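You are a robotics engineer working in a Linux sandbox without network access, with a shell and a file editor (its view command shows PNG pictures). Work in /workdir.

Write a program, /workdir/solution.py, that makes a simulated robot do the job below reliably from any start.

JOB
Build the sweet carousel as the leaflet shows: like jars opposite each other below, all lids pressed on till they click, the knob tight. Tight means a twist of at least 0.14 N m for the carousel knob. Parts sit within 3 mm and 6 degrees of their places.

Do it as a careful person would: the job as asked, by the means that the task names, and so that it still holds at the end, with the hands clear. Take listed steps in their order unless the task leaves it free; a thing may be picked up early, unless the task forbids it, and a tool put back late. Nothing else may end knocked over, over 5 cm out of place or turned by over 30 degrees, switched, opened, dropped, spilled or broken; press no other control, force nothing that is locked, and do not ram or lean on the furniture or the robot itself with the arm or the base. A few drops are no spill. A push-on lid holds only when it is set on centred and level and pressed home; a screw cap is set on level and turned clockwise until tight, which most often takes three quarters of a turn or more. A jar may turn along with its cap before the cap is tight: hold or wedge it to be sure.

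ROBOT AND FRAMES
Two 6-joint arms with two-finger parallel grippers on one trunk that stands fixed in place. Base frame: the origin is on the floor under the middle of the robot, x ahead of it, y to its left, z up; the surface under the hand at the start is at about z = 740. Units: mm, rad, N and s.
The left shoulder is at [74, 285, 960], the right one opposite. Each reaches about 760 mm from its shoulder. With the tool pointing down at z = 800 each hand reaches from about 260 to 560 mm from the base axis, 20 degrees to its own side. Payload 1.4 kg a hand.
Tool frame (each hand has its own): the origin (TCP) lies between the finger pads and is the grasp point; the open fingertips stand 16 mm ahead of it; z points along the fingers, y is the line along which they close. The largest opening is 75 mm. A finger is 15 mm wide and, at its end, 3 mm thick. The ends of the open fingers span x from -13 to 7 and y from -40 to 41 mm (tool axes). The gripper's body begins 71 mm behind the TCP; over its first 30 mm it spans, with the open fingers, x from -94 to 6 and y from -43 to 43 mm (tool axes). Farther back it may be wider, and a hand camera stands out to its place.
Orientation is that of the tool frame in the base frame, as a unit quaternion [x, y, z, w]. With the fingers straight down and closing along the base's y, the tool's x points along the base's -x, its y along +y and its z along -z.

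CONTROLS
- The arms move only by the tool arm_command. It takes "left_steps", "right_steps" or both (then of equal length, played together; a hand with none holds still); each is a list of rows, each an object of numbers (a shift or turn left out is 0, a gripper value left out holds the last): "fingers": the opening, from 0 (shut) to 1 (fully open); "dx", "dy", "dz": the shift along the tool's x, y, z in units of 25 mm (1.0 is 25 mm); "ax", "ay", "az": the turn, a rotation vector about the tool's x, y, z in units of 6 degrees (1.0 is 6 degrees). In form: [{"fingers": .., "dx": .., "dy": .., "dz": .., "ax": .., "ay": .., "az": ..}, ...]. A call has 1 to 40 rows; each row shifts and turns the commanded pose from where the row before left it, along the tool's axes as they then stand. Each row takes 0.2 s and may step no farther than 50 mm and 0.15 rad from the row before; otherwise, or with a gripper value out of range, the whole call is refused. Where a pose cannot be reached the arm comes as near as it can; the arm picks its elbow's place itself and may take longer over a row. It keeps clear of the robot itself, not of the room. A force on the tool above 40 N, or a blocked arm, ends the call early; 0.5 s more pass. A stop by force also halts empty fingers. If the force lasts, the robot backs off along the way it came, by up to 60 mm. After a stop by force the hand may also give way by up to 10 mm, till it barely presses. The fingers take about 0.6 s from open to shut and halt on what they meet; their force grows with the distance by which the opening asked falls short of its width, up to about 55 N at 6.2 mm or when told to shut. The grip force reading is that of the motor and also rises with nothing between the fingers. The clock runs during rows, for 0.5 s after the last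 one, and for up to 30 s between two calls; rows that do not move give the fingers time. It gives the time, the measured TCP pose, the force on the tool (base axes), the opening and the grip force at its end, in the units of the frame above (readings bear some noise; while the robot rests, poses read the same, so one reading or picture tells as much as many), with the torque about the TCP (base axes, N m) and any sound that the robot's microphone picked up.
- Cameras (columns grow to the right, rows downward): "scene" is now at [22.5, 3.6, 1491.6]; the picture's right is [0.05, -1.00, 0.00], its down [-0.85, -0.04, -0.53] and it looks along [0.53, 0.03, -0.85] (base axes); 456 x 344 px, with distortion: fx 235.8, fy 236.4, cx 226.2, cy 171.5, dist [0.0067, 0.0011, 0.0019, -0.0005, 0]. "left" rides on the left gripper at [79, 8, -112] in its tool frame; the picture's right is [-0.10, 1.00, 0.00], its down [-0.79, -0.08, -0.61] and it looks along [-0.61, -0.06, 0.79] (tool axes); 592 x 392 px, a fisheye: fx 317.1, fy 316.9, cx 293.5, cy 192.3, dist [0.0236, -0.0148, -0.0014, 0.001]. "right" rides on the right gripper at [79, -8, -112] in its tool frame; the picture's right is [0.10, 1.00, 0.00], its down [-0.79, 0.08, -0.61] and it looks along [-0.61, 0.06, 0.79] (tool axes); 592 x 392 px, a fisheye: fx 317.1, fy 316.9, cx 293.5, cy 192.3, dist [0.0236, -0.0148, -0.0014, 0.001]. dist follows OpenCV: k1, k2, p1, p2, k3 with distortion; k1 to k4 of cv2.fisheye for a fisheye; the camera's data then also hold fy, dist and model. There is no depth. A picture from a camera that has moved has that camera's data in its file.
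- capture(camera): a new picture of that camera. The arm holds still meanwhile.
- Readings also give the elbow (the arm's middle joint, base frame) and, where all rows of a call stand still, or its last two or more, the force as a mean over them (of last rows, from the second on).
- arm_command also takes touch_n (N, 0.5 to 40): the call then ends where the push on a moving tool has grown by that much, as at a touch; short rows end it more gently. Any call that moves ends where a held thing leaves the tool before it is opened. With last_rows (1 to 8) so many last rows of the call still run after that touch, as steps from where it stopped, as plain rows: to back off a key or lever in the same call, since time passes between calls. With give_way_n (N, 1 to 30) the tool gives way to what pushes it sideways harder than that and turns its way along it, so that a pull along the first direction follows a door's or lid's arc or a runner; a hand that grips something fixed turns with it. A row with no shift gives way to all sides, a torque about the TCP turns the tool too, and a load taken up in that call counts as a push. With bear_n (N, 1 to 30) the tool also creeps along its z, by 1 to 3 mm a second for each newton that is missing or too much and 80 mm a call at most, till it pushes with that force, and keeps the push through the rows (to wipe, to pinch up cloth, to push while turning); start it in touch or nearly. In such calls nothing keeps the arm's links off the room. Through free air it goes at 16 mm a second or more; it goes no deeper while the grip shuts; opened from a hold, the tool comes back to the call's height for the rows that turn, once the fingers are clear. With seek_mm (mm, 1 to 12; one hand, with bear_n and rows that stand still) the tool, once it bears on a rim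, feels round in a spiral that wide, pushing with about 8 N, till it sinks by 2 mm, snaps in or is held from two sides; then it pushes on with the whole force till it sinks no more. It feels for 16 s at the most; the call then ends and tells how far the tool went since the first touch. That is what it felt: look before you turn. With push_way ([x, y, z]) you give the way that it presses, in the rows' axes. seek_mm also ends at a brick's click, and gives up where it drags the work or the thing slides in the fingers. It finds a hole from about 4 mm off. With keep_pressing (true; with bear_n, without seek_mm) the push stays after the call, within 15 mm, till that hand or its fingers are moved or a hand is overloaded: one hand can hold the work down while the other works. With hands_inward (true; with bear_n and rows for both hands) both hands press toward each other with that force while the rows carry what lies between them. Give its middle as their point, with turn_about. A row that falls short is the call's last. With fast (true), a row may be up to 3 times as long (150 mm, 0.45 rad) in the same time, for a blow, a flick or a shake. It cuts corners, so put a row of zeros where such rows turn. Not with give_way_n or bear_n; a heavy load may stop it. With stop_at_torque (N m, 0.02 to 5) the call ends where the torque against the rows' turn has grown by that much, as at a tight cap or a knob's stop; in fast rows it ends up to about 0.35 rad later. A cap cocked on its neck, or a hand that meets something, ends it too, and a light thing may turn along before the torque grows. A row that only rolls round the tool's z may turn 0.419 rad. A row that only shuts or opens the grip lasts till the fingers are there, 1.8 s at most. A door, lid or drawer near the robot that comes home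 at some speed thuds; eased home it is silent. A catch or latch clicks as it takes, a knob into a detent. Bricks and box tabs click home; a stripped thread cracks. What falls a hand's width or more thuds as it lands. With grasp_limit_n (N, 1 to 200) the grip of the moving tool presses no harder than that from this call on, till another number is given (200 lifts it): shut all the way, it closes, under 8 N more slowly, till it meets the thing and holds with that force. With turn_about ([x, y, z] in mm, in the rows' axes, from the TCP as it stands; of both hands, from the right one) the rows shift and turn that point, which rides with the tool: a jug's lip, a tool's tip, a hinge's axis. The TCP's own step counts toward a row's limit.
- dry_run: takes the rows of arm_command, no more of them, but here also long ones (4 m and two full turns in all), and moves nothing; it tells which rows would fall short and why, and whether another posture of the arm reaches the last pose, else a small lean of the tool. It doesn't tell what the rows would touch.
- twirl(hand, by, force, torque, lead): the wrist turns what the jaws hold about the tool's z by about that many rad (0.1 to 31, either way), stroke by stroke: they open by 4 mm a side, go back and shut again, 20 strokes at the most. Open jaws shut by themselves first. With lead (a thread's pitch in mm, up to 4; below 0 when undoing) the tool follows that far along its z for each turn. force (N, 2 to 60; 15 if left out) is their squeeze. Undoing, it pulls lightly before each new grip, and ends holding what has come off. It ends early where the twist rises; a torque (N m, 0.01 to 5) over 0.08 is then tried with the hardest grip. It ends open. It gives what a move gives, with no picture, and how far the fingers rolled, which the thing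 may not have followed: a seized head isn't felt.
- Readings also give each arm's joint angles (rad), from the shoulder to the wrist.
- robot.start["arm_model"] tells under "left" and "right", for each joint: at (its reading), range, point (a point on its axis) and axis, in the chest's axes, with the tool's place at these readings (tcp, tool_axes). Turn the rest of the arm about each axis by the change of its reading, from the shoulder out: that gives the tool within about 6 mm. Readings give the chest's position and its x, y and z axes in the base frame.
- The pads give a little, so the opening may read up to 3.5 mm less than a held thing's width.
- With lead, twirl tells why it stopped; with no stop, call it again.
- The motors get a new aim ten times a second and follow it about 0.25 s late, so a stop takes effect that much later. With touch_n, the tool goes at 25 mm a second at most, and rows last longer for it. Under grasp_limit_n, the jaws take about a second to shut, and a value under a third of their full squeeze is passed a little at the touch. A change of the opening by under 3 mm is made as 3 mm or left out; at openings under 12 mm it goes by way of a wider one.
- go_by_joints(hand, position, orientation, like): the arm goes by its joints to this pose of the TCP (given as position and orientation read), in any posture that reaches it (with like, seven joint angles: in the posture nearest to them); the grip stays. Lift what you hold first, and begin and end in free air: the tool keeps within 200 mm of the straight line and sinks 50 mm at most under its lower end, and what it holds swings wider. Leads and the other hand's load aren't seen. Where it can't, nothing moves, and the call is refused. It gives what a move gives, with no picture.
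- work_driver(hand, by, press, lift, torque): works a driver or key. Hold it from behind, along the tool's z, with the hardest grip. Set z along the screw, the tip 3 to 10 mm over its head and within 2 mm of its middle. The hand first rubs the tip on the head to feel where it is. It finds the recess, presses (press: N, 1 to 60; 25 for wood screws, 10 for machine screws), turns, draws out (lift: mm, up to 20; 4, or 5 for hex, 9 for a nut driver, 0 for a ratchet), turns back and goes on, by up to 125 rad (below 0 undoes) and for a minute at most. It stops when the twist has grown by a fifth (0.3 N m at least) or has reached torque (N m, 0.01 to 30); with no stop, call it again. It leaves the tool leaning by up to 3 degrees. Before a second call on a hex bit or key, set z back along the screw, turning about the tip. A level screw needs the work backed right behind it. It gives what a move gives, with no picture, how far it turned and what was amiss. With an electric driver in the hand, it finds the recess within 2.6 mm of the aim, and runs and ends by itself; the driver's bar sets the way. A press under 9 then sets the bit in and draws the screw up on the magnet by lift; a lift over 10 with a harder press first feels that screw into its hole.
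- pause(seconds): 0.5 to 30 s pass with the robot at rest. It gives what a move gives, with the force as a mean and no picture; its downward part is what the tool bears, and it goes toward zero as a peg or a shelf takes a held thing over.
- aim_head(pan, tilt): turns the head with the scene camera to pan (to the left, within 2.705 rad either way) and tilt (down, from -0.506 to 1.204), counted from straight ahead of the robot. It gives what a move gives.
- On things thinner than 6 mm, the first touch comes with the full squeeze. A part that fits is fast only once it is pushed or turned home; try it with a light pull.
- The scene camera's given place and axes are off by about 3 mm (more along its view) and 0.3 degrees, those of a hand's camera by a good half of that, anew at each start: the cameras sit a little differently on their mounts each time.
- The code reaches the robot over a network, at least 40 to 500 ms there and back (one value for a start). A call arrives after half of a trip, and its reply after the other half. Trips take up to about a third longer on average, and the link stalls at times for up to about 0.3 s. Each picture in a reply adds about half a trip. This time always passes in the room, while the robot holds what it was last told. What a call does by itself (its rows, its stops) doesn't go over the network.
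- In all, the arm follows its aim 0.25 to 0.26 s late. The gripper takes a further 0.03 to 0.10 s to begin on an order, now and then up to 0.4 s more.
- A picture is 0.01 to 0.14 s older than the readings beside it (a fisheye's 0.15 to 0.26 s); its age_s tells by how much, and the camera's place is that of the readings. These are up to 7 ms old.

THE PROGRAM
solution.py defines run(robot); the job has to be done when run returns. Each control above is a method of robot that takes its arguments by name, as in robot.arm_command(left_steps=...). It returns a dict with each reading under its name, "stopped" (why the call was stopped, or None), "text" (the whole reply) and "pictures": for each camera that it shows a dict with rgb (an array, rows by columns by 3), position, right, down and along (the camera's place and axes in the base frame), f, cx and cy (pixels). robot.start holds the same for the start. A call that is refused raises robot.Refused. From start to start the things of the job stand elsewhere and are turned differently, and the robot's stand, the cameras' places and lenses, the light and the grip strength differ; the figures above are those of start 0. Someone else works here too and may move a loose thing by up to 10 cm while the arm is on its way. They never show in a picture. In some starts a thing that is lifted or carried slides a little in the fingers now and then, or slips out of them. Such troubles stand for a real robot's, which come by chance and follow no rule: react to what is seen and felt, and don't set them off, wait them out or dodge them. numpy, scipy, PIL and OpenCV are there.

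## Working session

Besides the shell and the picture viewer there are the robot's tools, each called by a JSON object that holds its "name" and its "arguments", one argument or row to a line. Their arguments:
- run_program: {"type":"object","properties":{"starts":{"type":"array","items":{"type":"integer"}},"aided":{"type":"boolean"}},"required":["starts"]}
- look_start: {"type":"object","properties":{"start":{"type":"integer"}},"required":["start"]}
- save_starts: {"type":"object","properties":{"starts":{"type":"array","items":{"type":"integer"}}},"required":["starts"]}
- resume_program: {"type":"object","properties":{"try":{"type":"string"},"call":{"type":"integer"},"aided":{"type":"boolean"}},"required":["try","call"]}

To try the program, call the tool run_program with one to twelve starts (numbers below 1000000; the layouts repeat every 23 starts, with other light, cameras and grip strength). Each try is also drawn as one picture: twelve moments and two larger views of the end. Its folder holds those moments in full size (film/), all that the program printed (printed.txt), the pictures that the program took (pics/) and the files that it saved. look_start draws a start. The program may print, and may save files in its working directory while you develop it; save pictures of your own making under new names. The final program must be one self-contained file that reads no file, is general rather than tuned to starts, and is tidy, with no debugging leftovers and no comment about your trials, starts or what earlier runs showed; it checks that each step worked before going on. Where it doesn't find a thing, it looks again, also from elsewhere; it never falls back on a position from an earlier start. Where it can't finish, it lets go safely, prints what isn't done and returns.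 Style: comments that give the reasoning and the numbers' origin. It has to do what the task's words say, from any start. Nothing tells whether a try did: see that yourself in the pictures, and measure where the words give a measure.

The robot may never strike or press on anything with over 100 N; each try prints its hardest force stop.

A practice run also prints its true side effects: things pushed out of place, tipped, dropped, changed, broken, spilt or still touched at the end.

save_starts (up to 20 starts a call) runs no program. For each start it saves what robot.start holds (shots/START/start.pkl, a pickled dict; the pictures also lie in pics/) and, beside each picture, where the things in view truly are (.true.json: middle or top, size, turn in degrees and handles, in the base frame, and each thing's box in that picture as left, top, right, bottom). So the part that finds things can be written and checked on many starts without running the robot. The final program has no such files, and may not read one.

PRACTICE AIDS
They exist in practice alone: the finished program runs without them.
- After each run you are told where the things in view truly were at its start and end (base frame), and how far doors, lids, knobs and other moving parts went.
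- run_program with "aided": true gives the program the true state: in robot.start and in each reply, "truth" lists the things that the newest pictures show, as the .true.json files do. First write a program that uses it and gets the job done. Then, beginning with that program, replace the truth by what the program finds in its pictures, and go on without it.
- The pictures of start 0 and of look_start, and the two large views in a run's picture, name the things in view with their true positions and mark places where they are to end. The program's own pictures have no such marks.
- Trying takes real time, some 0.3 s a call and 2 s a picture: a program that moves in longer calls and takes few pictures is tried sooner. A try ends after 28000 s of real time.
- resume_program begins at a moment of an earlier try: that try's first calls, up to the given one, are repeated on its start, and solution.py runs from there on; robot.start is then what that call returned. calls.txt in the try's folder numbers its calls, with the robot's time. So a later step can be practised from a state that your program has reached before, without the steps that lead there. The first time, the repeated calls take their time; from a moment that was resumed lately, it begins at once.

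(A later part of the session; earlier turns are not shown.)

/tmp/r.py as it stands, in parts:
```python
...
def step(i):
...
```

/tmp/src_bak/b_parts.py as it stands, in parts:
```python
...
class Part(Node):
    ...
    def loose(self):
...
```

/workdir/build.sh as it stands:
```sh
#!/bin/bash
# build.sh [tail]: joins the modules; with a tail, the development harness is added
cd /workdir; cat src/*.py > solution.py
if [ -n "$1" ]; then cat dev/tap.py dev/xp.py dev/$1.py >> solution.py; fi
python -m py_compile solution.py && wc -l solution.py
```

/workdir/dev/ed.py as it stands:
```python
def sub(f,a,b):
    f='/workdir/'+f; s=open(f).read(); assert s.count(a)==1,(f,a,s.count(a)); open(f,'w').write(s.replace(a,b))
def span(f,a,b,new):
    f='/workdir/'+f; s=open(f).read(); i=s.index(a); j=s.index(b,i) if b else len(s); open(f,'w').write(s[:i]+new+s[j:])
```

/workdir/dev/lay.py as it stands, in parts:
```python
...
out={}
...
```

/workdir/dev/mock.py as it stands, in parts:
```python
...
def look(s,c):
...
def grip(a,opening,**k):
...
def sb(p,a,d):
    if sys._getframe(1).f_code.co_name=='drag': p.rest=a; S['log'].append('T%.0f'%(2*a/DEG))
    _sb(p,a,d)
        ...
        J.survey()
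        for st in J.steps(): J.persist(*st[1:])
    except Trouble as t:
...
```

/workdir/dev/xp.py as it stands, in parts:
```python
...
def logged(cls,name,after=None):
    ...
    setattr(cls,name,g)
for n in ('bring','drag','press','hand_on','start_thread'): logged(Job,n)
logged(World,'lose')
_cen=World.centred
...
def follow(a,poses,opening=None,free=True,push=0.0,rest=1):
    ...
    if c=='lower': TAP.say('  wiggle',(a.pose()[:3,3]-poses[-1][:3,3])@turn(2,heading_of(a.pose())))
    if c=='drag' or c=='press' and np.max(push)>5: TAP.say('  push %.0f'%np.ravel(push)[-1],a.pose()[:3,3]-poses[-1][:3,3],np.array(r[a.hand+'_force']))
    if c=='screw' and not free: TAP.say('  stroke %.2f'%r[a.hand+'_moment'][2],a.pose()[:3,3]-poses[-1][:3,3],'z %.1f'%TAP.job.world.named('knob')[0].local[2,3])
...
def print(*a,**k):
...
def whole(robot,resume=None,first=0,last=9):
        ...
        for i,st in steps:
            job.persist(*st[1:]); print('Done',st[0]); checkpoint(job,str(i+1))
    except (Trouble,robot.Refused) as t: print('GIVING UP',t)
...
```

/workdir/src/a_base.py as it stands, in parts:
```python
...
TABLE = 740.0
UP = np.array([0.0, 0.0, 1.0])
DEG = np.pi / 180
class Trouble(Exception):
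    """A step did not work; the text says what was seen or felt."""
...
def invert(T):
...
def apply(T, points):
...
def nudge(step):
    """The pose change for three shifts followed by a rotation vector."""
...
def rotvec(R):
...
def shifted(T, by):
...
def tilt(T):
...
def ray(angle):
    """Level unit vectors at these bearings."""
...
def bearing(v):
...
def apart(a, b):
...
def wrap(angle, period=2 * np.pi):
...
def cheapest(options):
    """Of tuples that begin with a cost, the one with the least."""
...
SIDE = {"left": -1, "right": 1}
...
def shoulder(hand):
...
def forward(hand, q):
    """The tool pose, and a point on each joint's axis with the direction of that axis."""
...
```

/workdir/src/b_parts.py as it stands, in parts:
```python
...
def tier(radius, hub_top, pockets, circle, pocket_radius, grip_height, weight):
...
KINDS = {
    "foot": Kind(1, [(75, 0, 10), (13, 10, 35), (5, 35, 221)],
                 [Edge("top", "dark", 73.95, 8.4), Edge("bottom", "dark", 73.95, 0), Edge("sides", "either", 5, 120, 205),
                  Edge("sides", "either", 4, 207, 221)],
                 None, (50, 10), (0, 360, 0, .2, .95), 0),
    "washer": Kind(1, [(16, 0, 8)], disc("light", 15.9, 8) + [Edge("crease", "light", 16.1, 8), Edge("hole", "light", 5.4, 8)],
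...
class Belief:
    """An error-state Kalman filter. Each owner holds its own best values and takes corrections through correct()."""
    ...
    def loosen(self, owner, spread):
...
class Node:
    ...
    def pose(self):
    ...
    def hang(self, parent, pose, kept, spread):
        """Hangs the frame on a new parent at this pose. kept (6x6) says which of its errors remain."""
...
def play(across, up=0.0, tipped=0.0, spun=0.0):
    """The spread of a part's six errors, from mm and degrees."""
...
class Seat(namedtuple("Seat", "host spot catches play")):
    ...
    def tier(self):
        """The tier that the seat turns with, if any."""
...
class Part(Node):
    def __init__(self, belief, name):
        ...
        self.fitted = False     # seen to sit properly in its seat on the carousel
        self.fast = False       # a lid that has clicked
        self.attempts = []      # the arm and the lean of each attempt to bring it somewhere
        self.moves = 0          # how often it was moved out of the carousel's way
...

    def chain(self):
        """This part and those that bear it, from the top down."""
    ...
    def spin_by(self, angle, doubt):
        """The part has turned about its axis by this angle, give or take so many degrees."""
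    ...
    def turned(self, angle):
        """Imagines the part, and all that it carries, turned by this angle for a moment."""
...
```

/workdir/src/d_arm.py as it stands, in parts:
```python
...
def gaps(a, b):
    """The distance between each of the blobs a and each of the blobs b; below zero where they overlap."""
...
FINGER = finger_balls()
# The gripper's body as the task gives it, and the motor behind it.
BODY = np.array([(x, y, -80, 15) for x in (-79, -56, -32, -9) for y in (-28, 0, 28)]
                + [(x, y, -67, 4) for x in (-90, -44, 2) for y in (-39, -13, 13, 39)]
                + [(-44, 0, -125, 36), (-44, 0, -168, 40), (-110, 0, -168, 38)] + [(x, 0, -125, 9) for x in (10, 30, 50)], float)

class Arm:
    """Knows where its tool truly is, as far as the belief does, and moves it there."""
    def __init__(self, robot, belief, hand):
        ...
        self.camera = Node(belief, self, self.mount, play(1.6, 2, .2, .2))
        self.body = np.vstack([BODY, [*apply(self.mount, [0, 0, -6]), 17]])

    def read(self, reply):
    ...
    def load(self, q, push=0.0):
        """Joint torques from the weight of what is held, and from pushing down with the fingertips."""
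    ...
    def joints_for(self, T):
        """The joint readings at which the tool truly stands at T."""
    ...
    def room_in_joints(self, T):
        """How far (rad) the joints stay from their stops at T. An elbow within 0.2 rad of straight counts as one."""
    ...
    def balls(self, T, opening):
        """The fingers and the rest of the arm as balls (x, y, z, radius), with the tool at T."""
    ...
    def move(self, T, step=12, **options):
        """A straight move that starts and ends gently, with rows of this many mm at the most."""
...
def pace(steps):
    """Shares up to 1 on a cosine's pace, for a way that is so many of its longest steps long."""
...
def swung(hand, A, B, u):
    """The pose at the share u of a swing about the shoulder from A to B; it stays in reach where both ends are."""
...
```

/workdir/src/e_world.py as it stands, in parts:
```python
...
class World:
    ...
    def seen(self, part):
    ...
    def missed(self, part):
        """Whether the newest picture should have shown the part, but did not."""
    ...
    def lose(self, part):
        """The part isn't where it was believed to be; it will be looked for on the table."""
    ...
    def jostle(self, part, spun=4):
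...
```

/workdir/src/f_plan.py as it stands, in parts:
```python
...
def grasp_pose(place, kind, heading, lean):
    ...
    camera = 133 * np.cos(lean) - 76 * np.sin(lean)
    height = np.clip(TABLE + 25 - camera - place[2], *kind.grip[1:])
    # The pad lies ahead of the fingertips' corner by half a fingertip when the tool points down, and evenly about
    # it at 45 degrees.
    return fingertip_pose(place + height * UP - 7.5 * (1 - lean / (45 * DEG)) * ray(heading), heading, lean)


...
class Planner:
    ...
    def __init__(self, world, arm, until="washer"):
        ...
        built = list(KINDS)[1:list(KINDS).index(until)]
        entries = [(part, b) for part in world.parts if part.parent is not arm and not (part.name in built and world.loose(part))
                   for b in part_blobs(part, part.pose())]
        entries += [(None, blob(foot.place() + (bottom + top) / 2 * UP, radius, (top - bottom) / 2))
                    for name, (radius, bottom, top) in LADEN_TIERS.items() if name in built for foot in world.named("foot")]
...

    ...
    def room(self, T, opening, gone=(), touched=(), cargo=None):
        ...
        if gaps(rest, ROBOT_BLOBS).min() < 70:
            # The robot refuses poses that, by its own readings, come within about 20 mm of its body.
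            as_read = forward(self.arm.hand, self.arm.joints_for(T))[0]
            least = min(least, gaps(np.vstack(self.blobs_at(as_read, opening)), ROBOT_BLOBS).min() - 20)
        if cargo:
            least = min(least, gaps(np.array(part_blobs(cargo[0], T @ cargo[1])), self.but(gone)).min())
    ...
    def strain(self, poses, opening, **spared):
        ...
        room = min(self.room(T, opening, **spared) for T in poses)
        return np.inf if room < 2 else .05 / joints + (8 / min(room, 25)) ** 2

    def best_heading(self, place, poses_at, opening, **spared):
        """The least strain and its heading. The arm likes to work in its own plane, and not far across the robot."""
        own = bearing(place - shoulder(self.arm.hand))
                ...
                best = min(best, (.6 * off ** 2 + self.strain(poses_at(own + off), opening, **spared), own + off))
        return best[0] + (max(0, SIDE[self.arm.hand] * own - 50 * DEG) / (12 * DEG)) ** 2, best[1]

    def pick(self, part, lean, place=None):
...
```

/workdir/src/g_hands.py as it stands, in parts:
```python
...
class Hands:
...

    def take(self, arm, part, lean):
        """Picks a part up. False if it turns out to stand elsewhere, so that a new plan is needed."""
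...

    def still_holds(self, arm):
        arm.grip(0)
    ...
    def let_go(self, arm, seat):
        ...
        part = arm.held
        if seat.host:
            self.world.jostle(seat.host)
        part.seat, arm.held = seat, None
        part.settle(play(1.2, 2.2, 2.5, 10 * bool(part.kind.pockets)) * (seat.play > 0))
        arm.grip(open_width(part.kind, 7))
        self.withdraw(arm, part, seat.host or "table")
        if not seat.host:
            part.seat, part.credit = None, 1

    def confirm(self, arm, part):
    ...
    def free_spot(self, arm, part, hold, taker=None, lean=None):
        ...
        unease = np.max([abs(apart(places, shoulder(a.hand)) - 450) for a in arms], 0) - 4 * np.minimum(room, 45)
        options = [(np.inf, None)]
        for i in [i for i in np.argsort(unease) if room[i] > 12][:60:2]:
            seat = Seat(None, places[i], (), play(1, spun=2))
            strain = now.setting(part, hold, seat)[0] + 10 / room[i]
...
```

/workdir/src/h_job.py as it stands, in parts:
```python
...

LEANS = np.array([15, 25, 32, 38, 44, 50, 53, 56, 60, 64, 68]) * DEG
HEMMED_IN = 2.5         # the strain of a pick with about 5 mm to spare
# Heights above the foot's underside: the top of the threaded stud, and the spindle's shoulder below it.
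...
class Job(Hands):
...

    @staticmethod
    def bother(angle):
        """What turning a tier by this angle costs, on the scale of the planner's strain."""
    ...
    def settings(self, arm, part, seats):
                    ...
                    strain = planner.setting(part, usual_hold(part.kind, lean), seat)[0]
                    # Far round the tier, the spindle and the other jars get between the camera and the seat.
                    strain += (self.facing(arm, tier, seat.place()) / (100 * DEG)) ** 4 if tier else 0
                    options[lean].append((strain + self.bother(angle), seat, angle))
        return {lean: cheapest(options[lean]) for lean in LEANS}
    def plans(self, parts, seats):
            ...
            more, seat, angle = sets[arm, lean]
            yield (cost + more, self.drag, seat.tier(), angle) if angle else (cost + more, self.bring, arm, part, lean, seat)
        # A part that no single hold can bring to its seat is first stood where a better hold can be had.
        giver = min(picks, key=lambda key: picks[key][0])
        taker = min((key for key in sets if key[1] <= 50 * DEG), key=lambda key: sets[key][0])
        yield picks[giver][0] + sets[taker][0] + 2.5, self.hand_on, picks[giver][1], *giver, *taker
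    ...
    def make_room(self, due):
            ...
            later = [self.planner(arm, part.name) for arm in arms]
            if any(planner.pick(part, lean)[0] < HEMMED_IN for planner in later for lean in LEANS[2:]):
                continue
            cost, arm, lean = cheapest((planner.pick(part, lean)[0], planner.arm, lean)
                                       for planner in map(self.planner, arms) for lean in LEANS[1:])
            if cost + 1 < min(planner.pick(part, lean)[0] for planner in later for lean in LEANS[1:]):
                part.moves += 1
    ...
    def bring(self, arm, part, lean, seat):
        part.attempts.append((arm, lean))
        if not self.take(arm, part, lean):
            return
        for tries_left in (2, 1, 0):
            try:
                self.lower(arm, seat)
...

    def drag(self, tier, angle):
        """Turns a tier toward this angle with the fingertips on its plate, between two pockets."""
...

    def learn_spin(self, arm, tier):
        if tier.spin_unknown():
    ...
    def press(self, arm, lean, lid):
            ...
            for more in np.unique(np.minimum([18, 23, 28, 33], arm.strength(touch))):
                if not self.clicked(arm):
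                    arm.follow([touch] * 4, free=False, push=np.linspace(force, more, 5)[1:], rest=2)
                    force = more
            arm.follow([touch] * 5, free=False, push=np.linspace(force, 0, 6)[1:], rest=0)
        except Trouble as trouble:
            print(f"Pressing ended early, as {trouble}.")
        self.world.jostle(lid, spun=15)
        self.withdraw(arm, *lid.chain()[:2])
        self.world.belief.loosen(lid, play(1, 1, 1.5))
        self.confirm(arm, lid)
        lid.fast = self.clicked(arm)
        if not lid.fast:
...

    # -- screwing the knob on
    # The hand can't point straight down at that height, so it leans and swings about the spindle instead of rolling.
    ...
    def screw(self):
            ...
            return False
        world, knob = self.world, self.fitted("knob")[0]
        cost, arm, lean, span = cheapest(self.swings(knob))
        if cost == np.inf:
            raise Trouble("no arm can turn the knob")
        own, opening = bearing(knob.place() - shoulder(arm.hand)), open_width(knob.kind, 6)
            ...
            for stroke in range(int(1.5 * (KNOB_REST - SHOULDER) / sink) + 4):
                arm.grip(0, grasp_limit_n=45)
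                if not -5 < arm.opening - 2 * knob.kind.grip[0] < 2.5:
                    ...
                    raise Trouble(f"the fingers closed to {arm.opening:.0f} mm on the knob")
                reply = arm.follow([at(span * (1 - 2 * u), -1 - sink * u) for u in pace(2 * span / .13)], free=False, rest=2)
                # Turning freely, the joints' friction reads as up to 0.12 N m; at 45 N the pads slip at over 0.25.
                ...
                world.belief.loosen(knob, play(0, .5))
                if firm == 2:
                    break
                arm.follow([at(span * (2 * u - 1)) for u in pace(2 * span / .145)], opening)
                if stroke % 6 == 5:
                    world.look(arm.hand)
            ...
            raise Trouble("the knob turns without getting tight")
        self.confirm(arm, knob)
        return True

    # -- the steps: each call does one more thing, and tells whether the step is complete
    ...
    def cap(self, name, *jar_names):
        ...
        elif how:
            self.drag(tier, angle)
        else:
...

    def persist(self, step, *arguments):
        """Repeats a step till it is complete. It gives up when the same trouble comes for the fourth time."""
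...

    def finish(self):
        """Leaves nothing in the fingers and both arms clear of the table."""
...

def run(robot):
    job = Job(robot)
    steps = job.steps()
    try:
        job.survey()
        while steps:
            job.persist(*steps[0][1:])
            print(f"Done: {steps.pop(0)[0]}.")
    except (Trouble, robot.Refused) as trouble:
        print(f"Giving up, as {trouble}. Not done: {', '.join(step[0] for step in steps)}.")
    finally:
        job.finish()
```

```bash
cd /workdir; cat > /tmp/e2.py <<'E'
from ed import *
# far-across cost belongs to every strain
sub('src/f_plan.py',''' The arm likes to work in its own plane, and not far across the robot."""''',''' The arm likes to work in its own plane."""''')
sub('src/f_plan.py','''        return best[0] + (max(0, SIDE[self.arm.hand] * own - 50 * DEG) / (12 * DEG)) ** 2, best[1]
''','''        return best
''')
sub('src/f_plan.py','''        return np.inf if room < 2 else .05 / joints + (8 / min(room, 25)) ** 2
''','''        # Reaching far across the robot's front takes the arm close by the other one.
        across = max(0, SIDE[self.arm.hand] * bearing(poses[0][:3, 3] - shoulder(self.arm.hand)) - 50 * DEG)
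        return np.inf if room < 2 else .05 / joints + (8 / min(room, 25)) ** 2 + (across / (12 * DEG)) ** 2
''')
sub('src/f_plan.py','''        entries = [(part, b) for part in world.parts if part.parent is not arm and not (part.name in built and world.loose(part))
                   for b in part_blobs(part, part.pose())]
''','''        # A lid that has clicked is one piece with its jar.
        entries = [(part.parent if part.clicked else part, b) for part in world.parts
                   if part.chain()[-1].parent is not arm and not (part.name in built and world.loose(part))
                   for b in part_blobs(part, part.pose())]
''')
sub('src/b_parts.py','''        self.fast = False       # a lid that has clicked
''','''        self.clicked = False    # a lid that was heard to click on its jar
        self.fast = False       # a lid that is pressed home, or the knob when it is tight
''')
span('src/g_hands.py','    def take(self','    def still_holds','''    def reach(self, arm, part, lean, heading):
        """Brings the open fingers round a part. False if it turns out to stand elsewhere, so that a new plan is needed."""
        world, kind, planner, planned = self.world, part.kind, self.planner(arm), part.place()
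        opening = open_width(kind)

        def above(height):
            return shifted(grasp_pose(part.place(), kind, heading, lean), height * UP)

        # The first look is from above all the clutter, since things may have been moved meanwhile.
        rise = max(CLUTTER_TOP + 15 - TABLE - kind.grip[1], hover_height(kind) + 20)
        views = [shifted(above(rise), -back * ray(heading)) for back in np.array([1, .6, .3, 0]) * (15 + rise * np.tan(lean))]
        views = [T for T in views if not part.seat and arm.room_in_joints(T) > .05 and planner.room(T, opening) > 15]
        for view in views[:1] + [None]:
            self.travel(arm, above(hover_height(kind)) if view is None else view, opening)
            world.look(arm.hand)
            if not world.seen(part) and part.seat:
                self.confirm(arm, part)
                self.travel(arm, above(hover_height(kind)), opening)
            elif not world.seen(part) and (view is None or world.missed(part)):
                world.lose(part)
            if part.lost or apart(part.place(), planned) > 12 or self.planner(arm).room(above(0), opening, touched=(part, "table")) < 1:
                return False
        arm.move(above(0), free=False)
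        miss = np.linalg.norm(arm.pose()[:3, 3] - above(0)[:3, 3])
        if miss > 5:
            self.back_off(arm, part, f"the hand stopped {miss:.0f} mm short of the {part.name}")
        return True

    def back_off(self, arm, part, why):
        arm.grip(open_width(part.kind))
        self.withdraw(arm, part)
        self.world.belief.loosen(part, play(2, 2, 2) if part.seat else play(8))
        raise Trouble(why)

    def pinch(self, arm, part, force):
        arm.grip(0, grasp_limit_n=force)
        # The pads give by up to 3.5 mm.
        if not -5 < arm.opening - 2 * part.kind.grip[0] < 2.5:
            self.back_off(arm, part, f"the fingers closed to {arm.opening:.0f} mm on the {part.name}")

    def take(self, arm, part, lean):
        """Picks a part up, unless it turns out to stand elsewhere."""
        heading = self.planner(arm).pick(part, lean)[1]
        if not self.reach(arm, part, lean, heading):
            return False
        # A tier is heavy for its narrow hub; 35 N hold everything else with a wide margin.
        self.pinch(arm, part, 200 if part.kind.pockets else 35)
        # The fingers bring the part to their middle and square it to their faces.
        T, tool = part.pose(), arm.pose()
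        across = tool[:3, 1] @ T[:3, :3]
        skew = np.cross(across, UP)
        held = T @ nudge(np.r_[0, 0, 0, skew * across[2]])
        held[:3, 3] -= tool[:3, 1] * (tool[:3, 1] @ (apply(held, [0, 0, part.kind.grip[1] + 4]) - tool[:3, 3]))
        kept = np.eye(6)
        kept[:3, :3] -= np.outer(across, across)
        kept[3:, 3:] -= np.outer(skew, skew)
        part.hang(arm, held, kept, play(.3, .3, .5))
        arm.held = part
        # From the table it leaves up and back; from a seat it must come straight up.
        away = hover_height(part.kind) * UP + (0 if part.seat else 15 * (UP - ray(heading)))
        arm.move(shifted(tool, away), step=15, free=not part.seat)
        return True

''')
span('src/h_job.py','    def drag(self','    def learn_spin','''    def turn_tier(self, tier, angle):
        """Turns a tier toward this angle by leading one of its jars round; a fingertip on the plate would slip."""

        def heading(arm, jar):
            # Halfway between the arm's own plane and facing the spindle.
            own = bearing(jar.place() - shoulder(arm.hand))
            return own + wrap(bearing(tier.place() - jar.place()) - own) / 2

        def at(arm, jar, lean, turned=0.0):
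            with tier.turned(turned):
                return grasp_pose(jar.place(), jar.kind, heading(arm, jar), lean)

        jars, options = [part for part in self.world.parts if part.parent is tier and part.fitted], [(np.inf,)]
        for arm in self.arms:
            worst = dict.fromkeys(itertools.product(jars, LEANS[2:7]), 0)
            for share in np.linspace(0, 1, 6):
                with tier.turned(share * angle):
                    planner = self.planner(arm)
                    for jar, lean in worst:
                        poses = [shifted(at(arm, jar, lean), height * UP) for height in (0, hover_height(jar.kind))]
                        strain = planner.strain(poses, open_width(jar.kind), touched=(jar, tier))
                        worst[jar, lean] = max(worst[jar, lean], strain + self.far_round(arm, tier, jar.place()))
                options += [(strain + 3 * (1 - share), arm, *how, share * angle) for how, strain in worst.items() if share > .3]
        strain, *how = cheapest(options)
        if strain == np.inf:
            raise Trouble(f"no arm can turn the {tier.name}")
        arm, jar, lean, angle = how
        if not self.reach(arm, jar, lean, heading(arm, jar)):
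            return
        self.pinch(arm, jar, 15)
        hold = invert(arm.pose()) @ jar.pose()
        try:
            arm.follow([at(arm, jar, lean, u * angle) for u in pace(abs(angle) / .2)], free=False, rest=2)
        finally:
            before, after = (bearing(place - tier.place()) for place in (jar.place(), (arm.pose() @ hold)[:3, 3]))
            tier.spin_by(after - before, 0)
            self.world.jostle(jar, spun=15)
            arm.grip(open_width(jar.kind, 7))
            self.withdraw(arm, jar, tier)
        self.confirm(arm, jar)

''')
sub('src/h_job.py','''                    # Far round the tier, the spindle and the other jars get between the camera and the seat.
                    strain += (self.facing(arm, tier, seat.place()) / (100 * DEG)) ** 4 if tier else 0
''','''                    strain += self.far_round(arm, tier, seat.place()) if tier else 0
''')
sub('src/h_job.py','''    @staticmethod
    def bother(''','''    def far_round(self, arm, tier, place):
        """A cost for working far round a tier, where the spindle and the jars get between the camera and the place."""
        return (self.facing(arm, tier, place) / (100 * DEG)) ** 4

    @staticmethod
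    def bother(''')
sub('src/h_job.py','self.drag, seat.tier()','self.turn_tier, seat.tier()')
sub('src/h_job.py','self.drag(tier, angle)','self.turn_tier(tier, angle)')
sub('src/h_job.py','''        part.attempts.append((arm, lean))
        if not self.take(arm, part, lean):
            return
''','''        part.attempts.append((arm, lean))
        if not self.take(arm, part, lean):
            return
        arm.heard = ""
''')
sub('src/h_job.py','''        if seat.host:
            self.confirm(arm, part)
''','''        if seat.host:
            self.listen(arm, part)
            self.confirm(arm, part)

    @staticmethod
    def listen(arm, part):
        """Notes a lid's click, which may come as early as when the lid is set on."""
        part.clicked |= "lid" in part.name and ("snap" in arm.heard or "click" in arm.heard)
''')
sub('src/h_job.py','''                if not self.clicked(arm):
                    arm.follow([touch] * 4, free=False, push=np.linspace(force, more, 5)[1:], rest=2)
                    force = more
''','''                arm.follow([touch] * 4, free=False, push=np.linspace(force, more, 5)[1:], rest=2)
                force = more
                self.listen(arm, lid)
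                if lid.clicked:
                    break
''')
sub('src/h_job.py','''        self.world.jostle(lid, spun=15)
''','''        self.listen(arm, lid)
        self.world.jostle(lid, spun=15)
''')
sub('src/h_job.py','lid.fast = self.clicked(arm)','lid.fast = lid.clicked')
span('src/h_job.py','''    @staticmethod
    def clicked''','    # -- screwing','')
sub('src/h_job.py','''        world, knob = self.world, self.fitted("knob")[0]
''','''        world, knob = self.world, self.fitted("knob")[0]
        if knob.fast:
            return True
''')
span('src/h_job.py','                arm.grip(0, grasp_limit_n=45)','                reply = arm.follow([at(span * (1 - 2','''                self.pinch(arm, knob, 45)
''')
sub('src/h_job.py','''        self.confirm(arm, knob)
        return True''','''        self.confirm(arm, knob)
        knob.fast = True
        return True''')
span('src/h_job.py','    def persist(','    def finish(','''    def persist(self, steps):
        """Works on the first of these steps that isn't complete, till all are. So a mishap to an earlier step is
        mended too. It gives up when the same trouble comes for the fourth time."""
        troubles = []
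        for _ in range(50):
            try:
                self.empty_hands()
                if all(step(*arguments) for _, step, *arguments in steps):
                    return
            except (Trouble, self.robot.Refused) as trouble:
                troubles.append(str(trouble))
                if troubles.count(str(trouble)) == 4:
                    raise Trouble(trouble)
                print(f"Trying again, as {trouble}.")
        raise Trouble("it does not get on")

''')
span('src/h_job.py','def run(robot)',None,'''def run(robot):
    job = Job(robot)
    steps, done = job.steps(), 0
    try:
        job.survey()
        for done, (what, *_) in enumerate(steps):
            job.persist(steps[:done + 1])
            print(f"Done: {what}.")
    except (Trouble, robot.Refused) as trouble:
        print(f"Giving up, as {trouble}. Not done: {', '.join(what for what, *_ in steps[done:])}.")
    finally:
        job.finish()
''')
sub('dev/xp.py',"'drag','press'","'turn_tier','press'")
sub('dev/xp.py',"c=='drag' or","c=='turn_tier' or")
sub('dev/xp.py',"job.persist(*st[1:])","job.persist(job.steps()[:i+1])")
sub('dev/xp.py',"logged(World,'lose')","logged(World,'lose'); logged(Job,'reach')")
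sub('dev/mock.py',"for st in J.steps(): J.persist(*st[1:])","for i in range(9): J.persist(J.steps()[:i+1])")
sub('dev/mock.py',"=='drag': p.rest=a; S['log'].append('T%.0f'%(2*a/DEG))","=='turn_tier': S['log'].append('T%.0f'%(wrap(a)/DEG))")
E
PYTHONPATH=dev python /tmp/e2.py
cat > dev/t11.py <<'E'
def main(robot):
    J=TAP.job=Job(robot); J.unfold(); out=[]
    for x in (191,):
      for arm in J.arms:
        place=np.array([x,143,740.]); own=bearing(place-shoulder(arm.hand)); arm.errors[:]=0; pl=J.planner(arm)
        for lean in (0,15,30,45,56):
            line=''
            for hd in range(-180,180,15):
                T=grasp_pose(place,KINDS['knob'],hd*DEG,lean*DEG)
                if arm.room_in_joints(T)<0: continue
                start=arm.aim; poses=[swung(arm.hand,start,shifted(T,[60,0,200]),u) for u in (.3,.6,1)]+[shifted(T,[30,0,40]),T]; rows=[]
                for P in poses:
                    s=invert(start)@P; start=P; rows.append(dict(zip(("dx","dy","dz","ax","ay","az"),np.r_[s[:3,3]/25,rotvec(s[:3,:3])/(6*DEG)].tolist())))
                try: t=robot.r.dry_run(**{arm.hand+'_steps':rows})['text']
                except robot.Refused as e: t='REF'+str(e)
                g=gaps(np.vstack(pl.blobs_at(T,49)),ROBOT_BLOBS).min(); out.append((arm.hand,T,t,g))
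                line+=' %d:%s%.0f'%(hd,'OK' if 'every row' in t else 'r' if 'REF' in t else 'x' if 'no clear posture' in t else '?',g)
            print(arm.hand,lean,line)
    pickle.dump(out,open('dry.pkl','wb'))
E
./build.sh t11
```

```text
2158 solution.py
```

{"name": "run_program", "arguments": {
  "starts": [2],
  "aided": true
}}

```text
start 2: the program ran to its end; ended at 64 s after 135 calls; force stops 0; side effects: none; picture: runs/027_start2/film.png
truly, at the start (base frame, mm): carousel foot middle [398.0, 98.0, 850.0], turned -91.0 degrees; nylon washer middle [515.0, 207.0, 744.0], turned 112.0 degrees; large carousel tier middle [390.0, 435.0, 755.0], turned -87.0 degrees; lemon drop jar middle [507.0, -40.0, 774.0], turned -126.0 degrees; grape drop jar middle [448.0, -137.0, 774.0], turned -86.0 degrees; lemon drop jar middle [333.0, -33.0, 774.0], turned 157.0 degrees; grape drop jar middle [469.0, -364.0, 774.0], turned -11.0 degrees; small carousel tier middle [275.0, 268.0, 770.0], turned -90.0 degrees; mint drop jar middle [300.0, -362.0, 768.0], turned 17.0 degrees; mint drop jar middle [353.0, -131.0, 768.0], turned -177.0 degrees; mint drop jar middle [424.0, -250.0, 768.0], turned 121.0 degrees; spindle sleeve middle [426.0, 240.0, 777.0], turned -176.0 degrees; large jar lid middle [271.0, 92.0, 747.0], turned -35.0 degrees; large jar lid middle [251.0, -234.0, 747.0], turned -151.0 degrees; large jar lid middle [506.0, -275.0, 747.0], turned 57.0 degrees; large jar lid middle [332.0, -236.0, 747.0], turned -129.0 degrees
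truly, at the end (base frame, mm): carousel foot middle [398.0, 98.0, 850.0], turned -91.0 degrees; nylon washer middle [515.0, 207.0, 744.0], turned 112.0 degrees; large carousel tier middle [390.0, 435.0, 755.0], turned -87.0 degrees; lemon drop jar middle [507.0, -40.0, 774.0], turned -126.0 degrees; grape drop jar middle [448.0, -137.0, 774.0], turned -86.0 degrees; lemon drop jar middle [333.0, -33.0, 774.0], turned 157.0 degrees; grape drop jar middle [469.0, -364.0, 774.0], turned -11.0 degrees; small carousel tier middle [275.0, 268.0, 770.0], turned -90.0 degrees; mint drop jar middle [300.0, -362.0, 768.0], turned 17.0 degrees; mint drop jar middle [353.0, -131.0, 768.0], turned -177.0 degrees; mint drop jar middle [424.0, -250.0, 768.0], turned 121.0 degrees; spindle sleeve middle [426.0, 240.0, 777.0], turned -176.0 degrees; large jar lid middle [271.0, 92.0, 747.0], turned -35.0 degrees; large jar lid middle [251.0, -234.0, 747.0], turned -151.0 degrees; large jar lid middle [506.0, -275.0, 747.0], turned 57.0 degrees; large jar lid middle [332.0, -236.0, 747.0], turned -129.0 degrees
2 10s left 0  -165:x-50 -150:x-57 -135:x-49 -120:x-36 -105:x-22 -90:x-3 -75:x-1 -60:x-4 -45:x-21 -30:x-21 -15:OK-21 0:OK-21 15:OK-21 30:x-21 45:x-21 60:x-21 75:x-3
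2 10s left 15  -165:x-32 -150:x-36 -135:x-36 -120:x-26 -105:x-12 -90:x-3 -75:x-3 -60:x-23 -45:x-44 -30:x-45 -15:x-45 0:x-45 15:x-45 30:x-45 45:x-45 60:x-36
2 10s left 30  -150:x-10 -135:x-15 -120:x-15 -105:x-8 -90:x-3 -75:x-8 -60:x-33 -45:x-63 -30:x-76 -15:x-77 0:x-77 15:x-77 30:x-77 45:x-74
2 10s left 45  -135:x7 -120:x4 -105:x0 -90:x-3 -15:x-113 0:x-100 15:x-112 30:x-102
2 10s left 56  -120:x12 -105:x5 -90:x-3 0:x-101 15:x-113
2 10s right 0  -180:x-50 -165:x-50 -45:x-21 -30:x-21 -15:?-21 0:?-21 15:?-21 30:x-21 45:x-21 60:x-9 75:x2 90:x-3 105:x-17 120:x-38 135:x-51 150:x-51 165:x-57
2 10s right 15  -180:x-28 -30:x-45 -15:x-45 0:x-45 15:x-45 30:x-45 45:x-45 60:x-21 75:x-4 90:x-3 105:x-15 120:x-28 135:x-32 150:x-36 165:x-36
2 10s right 30  -180:x-0 -30:x-77 -15:x-77 0:x-77 15:x-77 30:x-77 45:x-61 60:x-32 75:x-9 90:x-3 105:x-8 120:x-10 135:x-15 150:x-15 165:x-9
2 10s right 45  -15:x-111 0:x-114 15:x-97 30:x-98 45:x-65 60:x-41 75:x-12 90:x-3 105:x0 120:x1 135:x5 150:x12 165:x21
2 10s right 56  -15:x-114 0:x-117 15:x-97 30:x-101 45:x-67 60:x-42 75:x-25 90:x-3 105:x5 120:x12 135:x17 150:?21 165:?27
```

```bash
cd /workdir; cat > /tmp/c3.py <<'E'
import pickle,glob
exec(''.join(open(f).read() for f in sorted(glob.glob('/workdir/src/*.py'))))
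np.set_printoptions(suppress=True,precision=0,linewidth=200)
L=pickle.load(open('runs/024_start1/log.pkl','rb'))
class R: start=L[0][2]
b=Belief(); A={h:Arm(R,b,h) for h in SIDE}
E=pickle.load(open('/tmp/E.pkl','rb')); print([len(e) for e in E])
def g(h,T,cam):
    f,r=A[h].balls(T,75); r=np.delete(r,np.s_[-8:-4],0); n=len(A[h].body)
    if not cam: r=np.delete(r,np.s_[n-4:n],0)
    al=np.vstack([f,r]); G=gaps(as_blobs(al),ROBOT_BLOBS); j=np.unravel_index(G.argmin(),G.shape)
    return G.min(),j[0]-len(f),j[1]
for e in E:
    for cam in (1,0): print(cam,np.percentile([g(h,T,cam)[0] for h,T in e],[0,2,10,25,50,75,90,98,100]))
for h,T in E[0]:
    x=g(h,T,0)
    if x[0]>27: print(h,T[:3,3],'hd %.0f lean %.0f'%(heading_of(T)/DEG,180-tilt(T)/DEG),'%.0f'%x[0],int(x[1]),int(x[2]),end=' | ')
E
python /tmp/c3.py | cut -c1-2500
```

```text
[316, 79]
1 [-16. -11.  -0.   6.  15.  20.  23.  27.  40.]
0 [-11.  -2.  11.  23.  44.  74.  92. 103. 111.]
1 [-27. -27. -23. -16.  -7.   7.  11.  33.  34.]
0 [-24. -17. -10.   2.  10.  39.  55.  65.  69.]
left [287. 209. 756.] hd -22 lean 17 91 29 13 | right [ 106. -476.  830.] hd -75 lean 8 27 23 12 | right [ 250. -411.  904.] hd -30 lean 30 73 -8 12 | right [ 298. -252.  756.] hd 11 lean 20 78 29 14 | right [ 254. -100.  756.] hd 46 lean 15 54 -29 4 | right [ 277. -187.  756.] hd 28 lean 12 90 -29 3 | right [ 267. -222.  925.] hd 21 lean 57 35 25 14 | left [282. 347. 919.] hd 12 lean 38 89 25 13 | left [144.  89. 997.] hd -68 lean 60 83 -1 15 | right [ 251. -311.  890.] hd -3 lean 14 94 -12 0 | left [282. 276. 756.] hd 45 lean 27 63 29 13 | right [ 250. -237.  756.] hd 18 lean 2 78 -29 2 | left [304. 413. 790.] hd 25 lean 27 82 29 13 | right [ 314. -238.  790.] hd 14 lean 34 53 29 14 | left [269. 352. 905.] hd 29 lean 51 40 25 13 | left [100.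 496. 830.] hd 78 lean 23 30 9 11 | right [ 218. -355.  966.] hd -19 lean 27 78 22 14 | left [212. 390. 927.] hd 31 lean 17 44 -50 11 | right [ 200. -134.  962.] hd 50 lean 41 59 -50 3 | right [ 246. -549.  790.] hd -53 lean 25 111 25 12 | right [ 270. -541.  756.] hd -49 lean 33 74 30 12 | right [ 282. -422.  756.] hd -29 lean 12 101 9 12 | right [ 281. -367.  965.] hd -17 lean 54 84 25 14 | right [ 238. -361.  830.] hd -19 lean 20 45 -4 12 | left [283. 349. 830.] hd -37 lean 54 43 25 11 | right [ 260. -347.  790.] hd -60 lean 34 45 30 14 | right [ 237. -257.  830.] hd 14 lean 8 65 -29 2 | right [ 202. -486.  790.] hd -22 lean 24 40 11 12 | right [ 242. -267.  756.] hd 58 lean 30 28 30 14 | right [ 281. -415.  756.] hd -28 lean 11 100 9 12 | right [ 115. -560.  830.] hd -52 lean 44 51 30 14 | left [162. 556. 756.] hd 68 lean 15 97 25 11 | right [ 307. -442.  756.] hd -30 lean 44 30 30 12 | left [254.  57. 756.] hd -54 lean 36 33 25 7 | right [ 108. -510.  866.] hd -77 lean 36 40 23 12 | right [ 136. -555.  756.] hd -74 lean 12 102 25 12 | right [ 168. -165.  952.] hd 48 lean 24 42 -50 3 | left [191. 120. 973.] hd -54 lean 47 68 -25 6 | right [ 216. -495.  790.] hd -101 lean 46 33 -4 12 | right [260. -25. 830.] hd 54 lean 48 42 -29 5 | left [293. 282. 756.] hd -5 lean 14 91 29 13 | right [ 318. -363.  790.] hd -14 lean 38 44 29 14 | left [315. 286. 756.] hd -3 lean 29 58 29 13 | right [ 220. -203.  830.] hd 31 lean 12 31 -29 2 | right [257. -23. 756.] hd 52 lean 30 46 25 4 | right [ 245. -487.  756.] hd -45 lean 5 106 9 12 | left [312. 403. 756.] hd 26 lean 36 49 29 13 | right [ 228. -380.  830.] hd -20 lean 19 37 20 12 | left [314. 386. 790.] hd 19 lean 35 54 29 13 | right [ 304. -456.  756.] hd -33 lean 36 58 30 12 
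```

```bash
cd /workdir; cat > /tmp/c4.py <<'E'
exec(open('/tmp/c3.py').read().split('for e in E:')[0])
from collections import Counter
for k,e in enumerate(E):
    print(k,Counter((int(g(h,T,1)[2]>=13),int(g(h,T,1)[0]//10*10)) for h,T in e if g(h,T,0)[0]>24).most_common())
for h,T in E[1]:
    x=g(h,T,0);y=g(h,T,1)
    if x[0]>24: print(h[0],T[:3,3],'h%.0f l%.0f'%(heading_of(T)/DEG,180-tilt(T)/DEG),'%.0f/%.0f'%(x[0],y[0]),int(y[2]),apply(T,[79,0,-112]),end=' | ')
E
python /tmp/c4.py | cut -c1-1800
```

```text
[316, 79]
0 [((0, 10), 85), ((0, 20), 60), ((1, 0), 37), ((0, 0), 18), ((1, -10), 8), ((0, -10), 7), ((1, 10), 6), ((1, 30), 2), ((1, 20), 1), ((0, 30), 1), ((0, 40), 1), ((0, -20), 1)]
1 [((0, -30), 11), ((0, -20), 9), ((0, -10), 8), ((1, 30), 3), ((1, 20), 1)]
l [240. 196. 830.] h-30 l24 42/-7 9 [138. 255. 900.] | l [243. 350. 790.] h15 l12 61/-23 10 [146. 323. 883.] | r [ 239. -143.  830.] h41 l31 30/-18 1 [ 145. -226.  886.] | r [  87. -210.  973.] h73 l9 32/32 14 [  59. -302. 1071.] | l [259. 222. 830.] h-21 l31 48/-22 9 [143. 268. 886.] | r [ 243. -178.  830.] h35 l29 40/-16 1 [ 142. -248.  891.] | l [236. 189. 790.] h-32 l18 43/-23 9 [143. 248. 872.] | r [ 224. -351.  790.] h-17 l5 47/-9 0 [ 140. -325.  895.] | r [ 260. -327.  830.] h-8 l24 63/-7 0 [ 143. -311.  899.] | l [213. 188. 790.] h-36 l5 27/-10 9 [142. 240. 894.] | r [ 254. -196.  830.] h28 l35 37/-24 1 [ 141. -257.  877.] | r [ 154. -304.  994.] h-3 l11 34/34 14 [  55. -300. 1088.] | l [265. 239. 830.] h-17 l32 43/-22 10 [144. 275. 883.] | r [ 245. -206.  830.] h27 l27 46/-12 0 [ 138. -260.  895.] | r [ 235. -389.  790.] h-27 l15 44/-26 0 [ 141. -341.  877.] | r [ 239. -152.  830.] h40 l29 31/-17 1 [ 144. -231.  889.] | l [249. 371. 790.] h10 l13 69/-13 10 [148. 354. 881.] | l [263. 386. 830.] h23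 l35 35/-27 10 [144. 335. 876.] | r [ 236. -354.  790.] h-17 l8 55/-16 0 [ 145. -326.  889.] | r [ 273. -318.  830.] h-5 l34 34/-26 0 [ 145. -307.  878.] | r [  87. -427.  994.] h-126 l37 29/29 14 [ 165. -322. 1035.] | l [231. 281. 790.] h-6 l4 67/-9 10 [144. 291. 896.] | r [ 207. -210.  756.] h32 l0 27/-24 1 [ 139. -252.  868.] | r [ 213. -432.  790.] h-26 l3 57/-6 12 [ 137. -396.  898.] | r [ 185. -516.  830.] h-60 l28 60/-16 12 [ 124. -410.  891.] | l [243. 398. 790.] h28 l17 51/-20 10 [148. 347. 873.] | r [ 224. -273.  756.] h-9 l2 60/-25 1 [ 143. -260.  866.] | l [277. 263. 884.] h-10 l48 35/-9 9 [143. 286. 901.] | r [ 217. -354.  756.] h-19 l1 42/-27 0 [ 141. -328.  867.] | r [ 145. -476.  790.] h-64 l2 42/-6 0 [ 109. -401.  899.] | l [247. 415. 790.] h32 l17 58/
```

View /workdir/runs/026_start2/film.png

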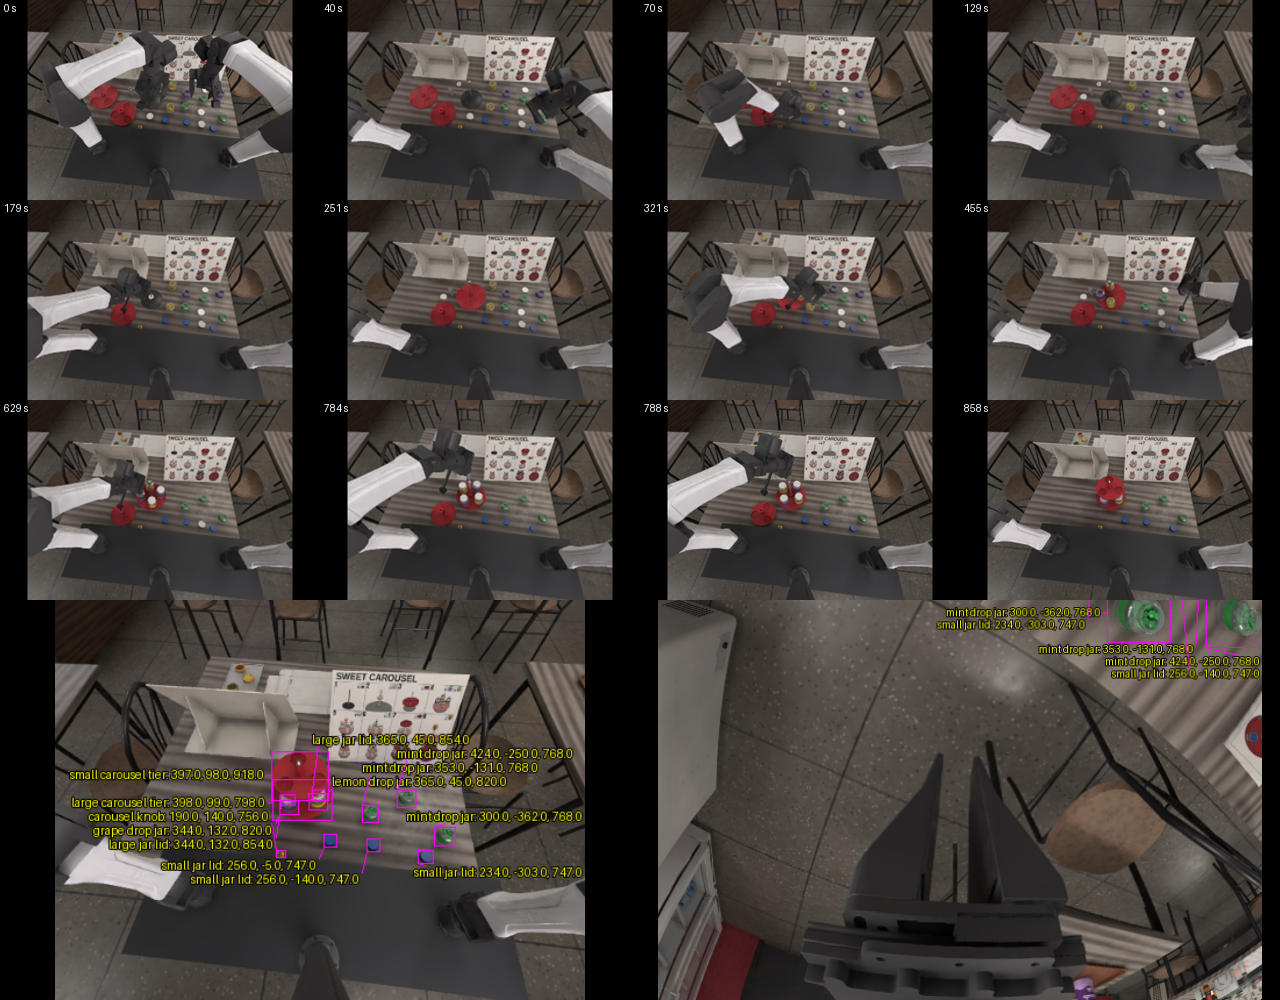

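```bash
cd /workdir; cat > /tmp/e3.py <<'E'
from ed import *
sub('src/d_arm.py','''# The gripper's body as the task gives it, and the motor behind it.
BODY = np.array([(x, y, -80, 15)''','''# The camera's stalk, the gripper's body as the task gives it, and the motor behind it.
BODY = np.array([(x, 0, -125, 9) for x in (50, 30, 10)] + [(x, y, -80, 15)''')
sub('src/d_arm.py',''' + [(x, 0, -125, 9) for x in (10, 30, 50)], float)''',', float)')
sub('src/d_arm.py','np.vstack([BODY, [*apply(self.mount, [0, 0, -6]), 17]])','np.vstack([[*apply(self.mount, [0, 0, -6]), 17], BODY])')
sub('src/f_plan.py','''            # The robot refuses poses that, by its own readings, come within about 20 mm of its body.
            as_read = forward(self.arm.hand, self.arm.joints_for(T))[0]
            least = min(least, gaps(np.vstack(self.blobs_at(as_read, opening)), ROBOT_BLOBS).min() - 20)
''','''            # The robot refuses poses in which, by its own readings, any more than the camera comes within 20 mm of it.
            fingers, rest = self.blobs_at(forward(self.arm.hand, self.arm.joints_for(T))[0], opening)
            least = min(least, gaps(np.vstack([fingers, rest[3:]]), ROBOT_BLOBS).min() - 20)
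''')
sub('src/f_plan.py','''    height = np.clip(TABLE + 25 - camera - place[2], *kind.grip[1:])
''','''    height = np.clip(TABLE + 25 - camera - place[2], *kind.grip[1:])
    # Tipped backward, the other corner of the 15 mm wide fingertips is the lowest.
    height += 15 * np.sin(max(-lean, 0))
''')
sub('src/h_job.py','''LEANS = np.array([15, 25, 32, 38, 44, 50, 53, 56, 60, 64, 68]) * DEG
''','''# How far the hand may lean. Tipped backward, it lifts its camera over the robot's plate, for parts that stand by it.
EASY_LEANS = np.array([32, 38, 44, 50, 53, 56]) * DEG
LEANS = np.r_[EASY_LEANS, np.array([25, 60, 15, 64, 68, -15, -28]) * DEG]
''')
sub('src/h_job.py','for planner in later for lean in LEANS[2:]','for lean in LEANS for planner in later')
sub('src/h_job.py','for planner in map(self.planner, arms) for lean in LEANS[1:])','for planner in map(self.planner, arms) for lean in LEANS)')
sub('src/h_job.py','for planner in later for lean in LEANS[1:]','for planner in later for lean in LEANS')
sub('src/h_job.py','LEANS[2:7]','EASY_LEANS')
sub('src/h_job.py','if key[1] <= 50 * DEG','if 0 < key[1] <= 50 * DEG')
sub('src/g_hands.py','''        options = [(np.inf, None)]
        for i in [i for i in np.argsort(unease) if room[i] > 12][:60:2]:
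''','''        reachable = (i for i in np.argsort(unease) if room[i] > 12 and arm.room_in_joints(
            tool_for(hold, places[i] + 30 * UP, bearing(places[i] - shoulder(arm.hand)))) > .1)
        options = [(np.inf, None)]
        for i in itertools.islice(reachable, 0, 60, 2):
''')
sub('dev/mock.py','LEANS[2:]','LEANS')
E
PYTHONPATH=dev python /tmp/e3.py; ./build.sh t8; export OMP_NUM_THREADS=1; (python dev/mock.py 2 1 4 > /tmp/m1.txt 2>&1 &  python dev/mock.py 7 10 11 > /tmp/m2.txt 2>&1; wait); cut -c1-420 /tmp/m1.txt /tmp/m2.txt
```

```text
2146 solution.py
2 t1157 l132 s22 cpu74 wlL15> kL-28> wL50 (3.3,80) ltL56 gjR38 ljL38 ljR44 T-177 gjR38 wlR32 PR25/26N wlL38 PL25/30N wlR38 T-144 PL30/25N wlR38 PR25/25N sL50 stL32 kL38 mjL38 mjR38 T-107 mjR38 blL38 PL25/29N blR38 T169 PL25/29N blR32 [1.6] PR20/31N
1 t1190 l131 s22 cpu70 wL50 (3.2,80) ltL56 ljR44 gjR38 gjL56 T-136 ljR38 wlR38 PR25/27N wlL38 PL25/27N wlR38 wlL50 [4.8] T-90 PR25/27N T-90 PR25/27N sL50 stL32 kR32 Jwithdraw-0.22 Jpark-0.04 mjR38 mjL44 T-92 mjR38 blR38 PL25/27N blR32 T143 blR44 PR20/31N T81 PL20/32N
4 t1187 l134 s22 cpu60 gjL53> wL50 (3.2,80) ltL56 gjR38 ljL38 ljR44 T139 gjL38 wlR38 PR25/25N wlR44 PL25/27N T-111 wlR38 PR25/25N wlR44 T-159 PL25/27N sL50 stL38 kL38 mjR38 mjL44 T-92 mjR38 blL44 PL20/31N blR38 T143 blR38 PL20/31N T86 PL20/31N
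7 t1203 l135 s22 cpu60 wR50 [1.6] (3.7,80) ltL56 gjR38 ljL50 ljR44 T122 gjL38 wlR38 wlR44 PL25/28N wlL38 T-116 PL25/28N wlR32 T-64 PL25/28N T-90 PL25/28N sL50 stL32 kL38 mjR38 mjL44 T-108 mjR38 blR44 T-120 PL20/32N blR44 T-120 PL20/32N blR44 T-64 PL25/27N
10 t1167 l127 s22 cpu65 wR50 (3.2,80) ltL56 ljR38 gjR44 ljL44 T-108 gjR38 wlR38 PR25/25N wlL38 PL25/27N wlR44 wlL44 [1.8] T108 PL25/27N T90 PL25/27N sR50 stL38 kR38 mjR38 mjR44 mjL44 blL38 PL25/27N blR38 T157 PL20/32N blR32 PR20/31N
11 t1147 l146 s22 cpu72 sL32> mjL25> wL50 (3.3,80) ltL56 gjL38 ljL44 T-122 ljL38 gjL44 wlL38 PL25/30N wlL44 wlL44 T-180 wlL38 PL25/30N T-90 PL25/30N T-180 PL25/30N sL50 stL32 kL38 mjL38 T60 mjL50 T96 mjL38 blL38 PL25/28N blL44 blL-15> T-106 blL38 T-70 PL25/29N T-72 PL25/29N
```

```bash
cd /workdir; cat > /tmp/e4.py <<'E'
from ed import *
sub('src/h_job.py','''                if firm == 2:
                    break
                arm.follow([at(span * (2 * u - 1)) for u in pace(2 * span / .145)], opening)
''','''                # After the last stroke the hand swings back only halfway, where it has most room to leave.
                back = span if firm == 2 else 2 * span
                arm.follow([at(u * back - span) for u in pace(back / .145)], opening)
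                if firm == 2:
                    break
''')
E
PYTHONPATH=dev python /tmp/e4.py; ./build.sh t8
```

```text
2148 solution.py
```

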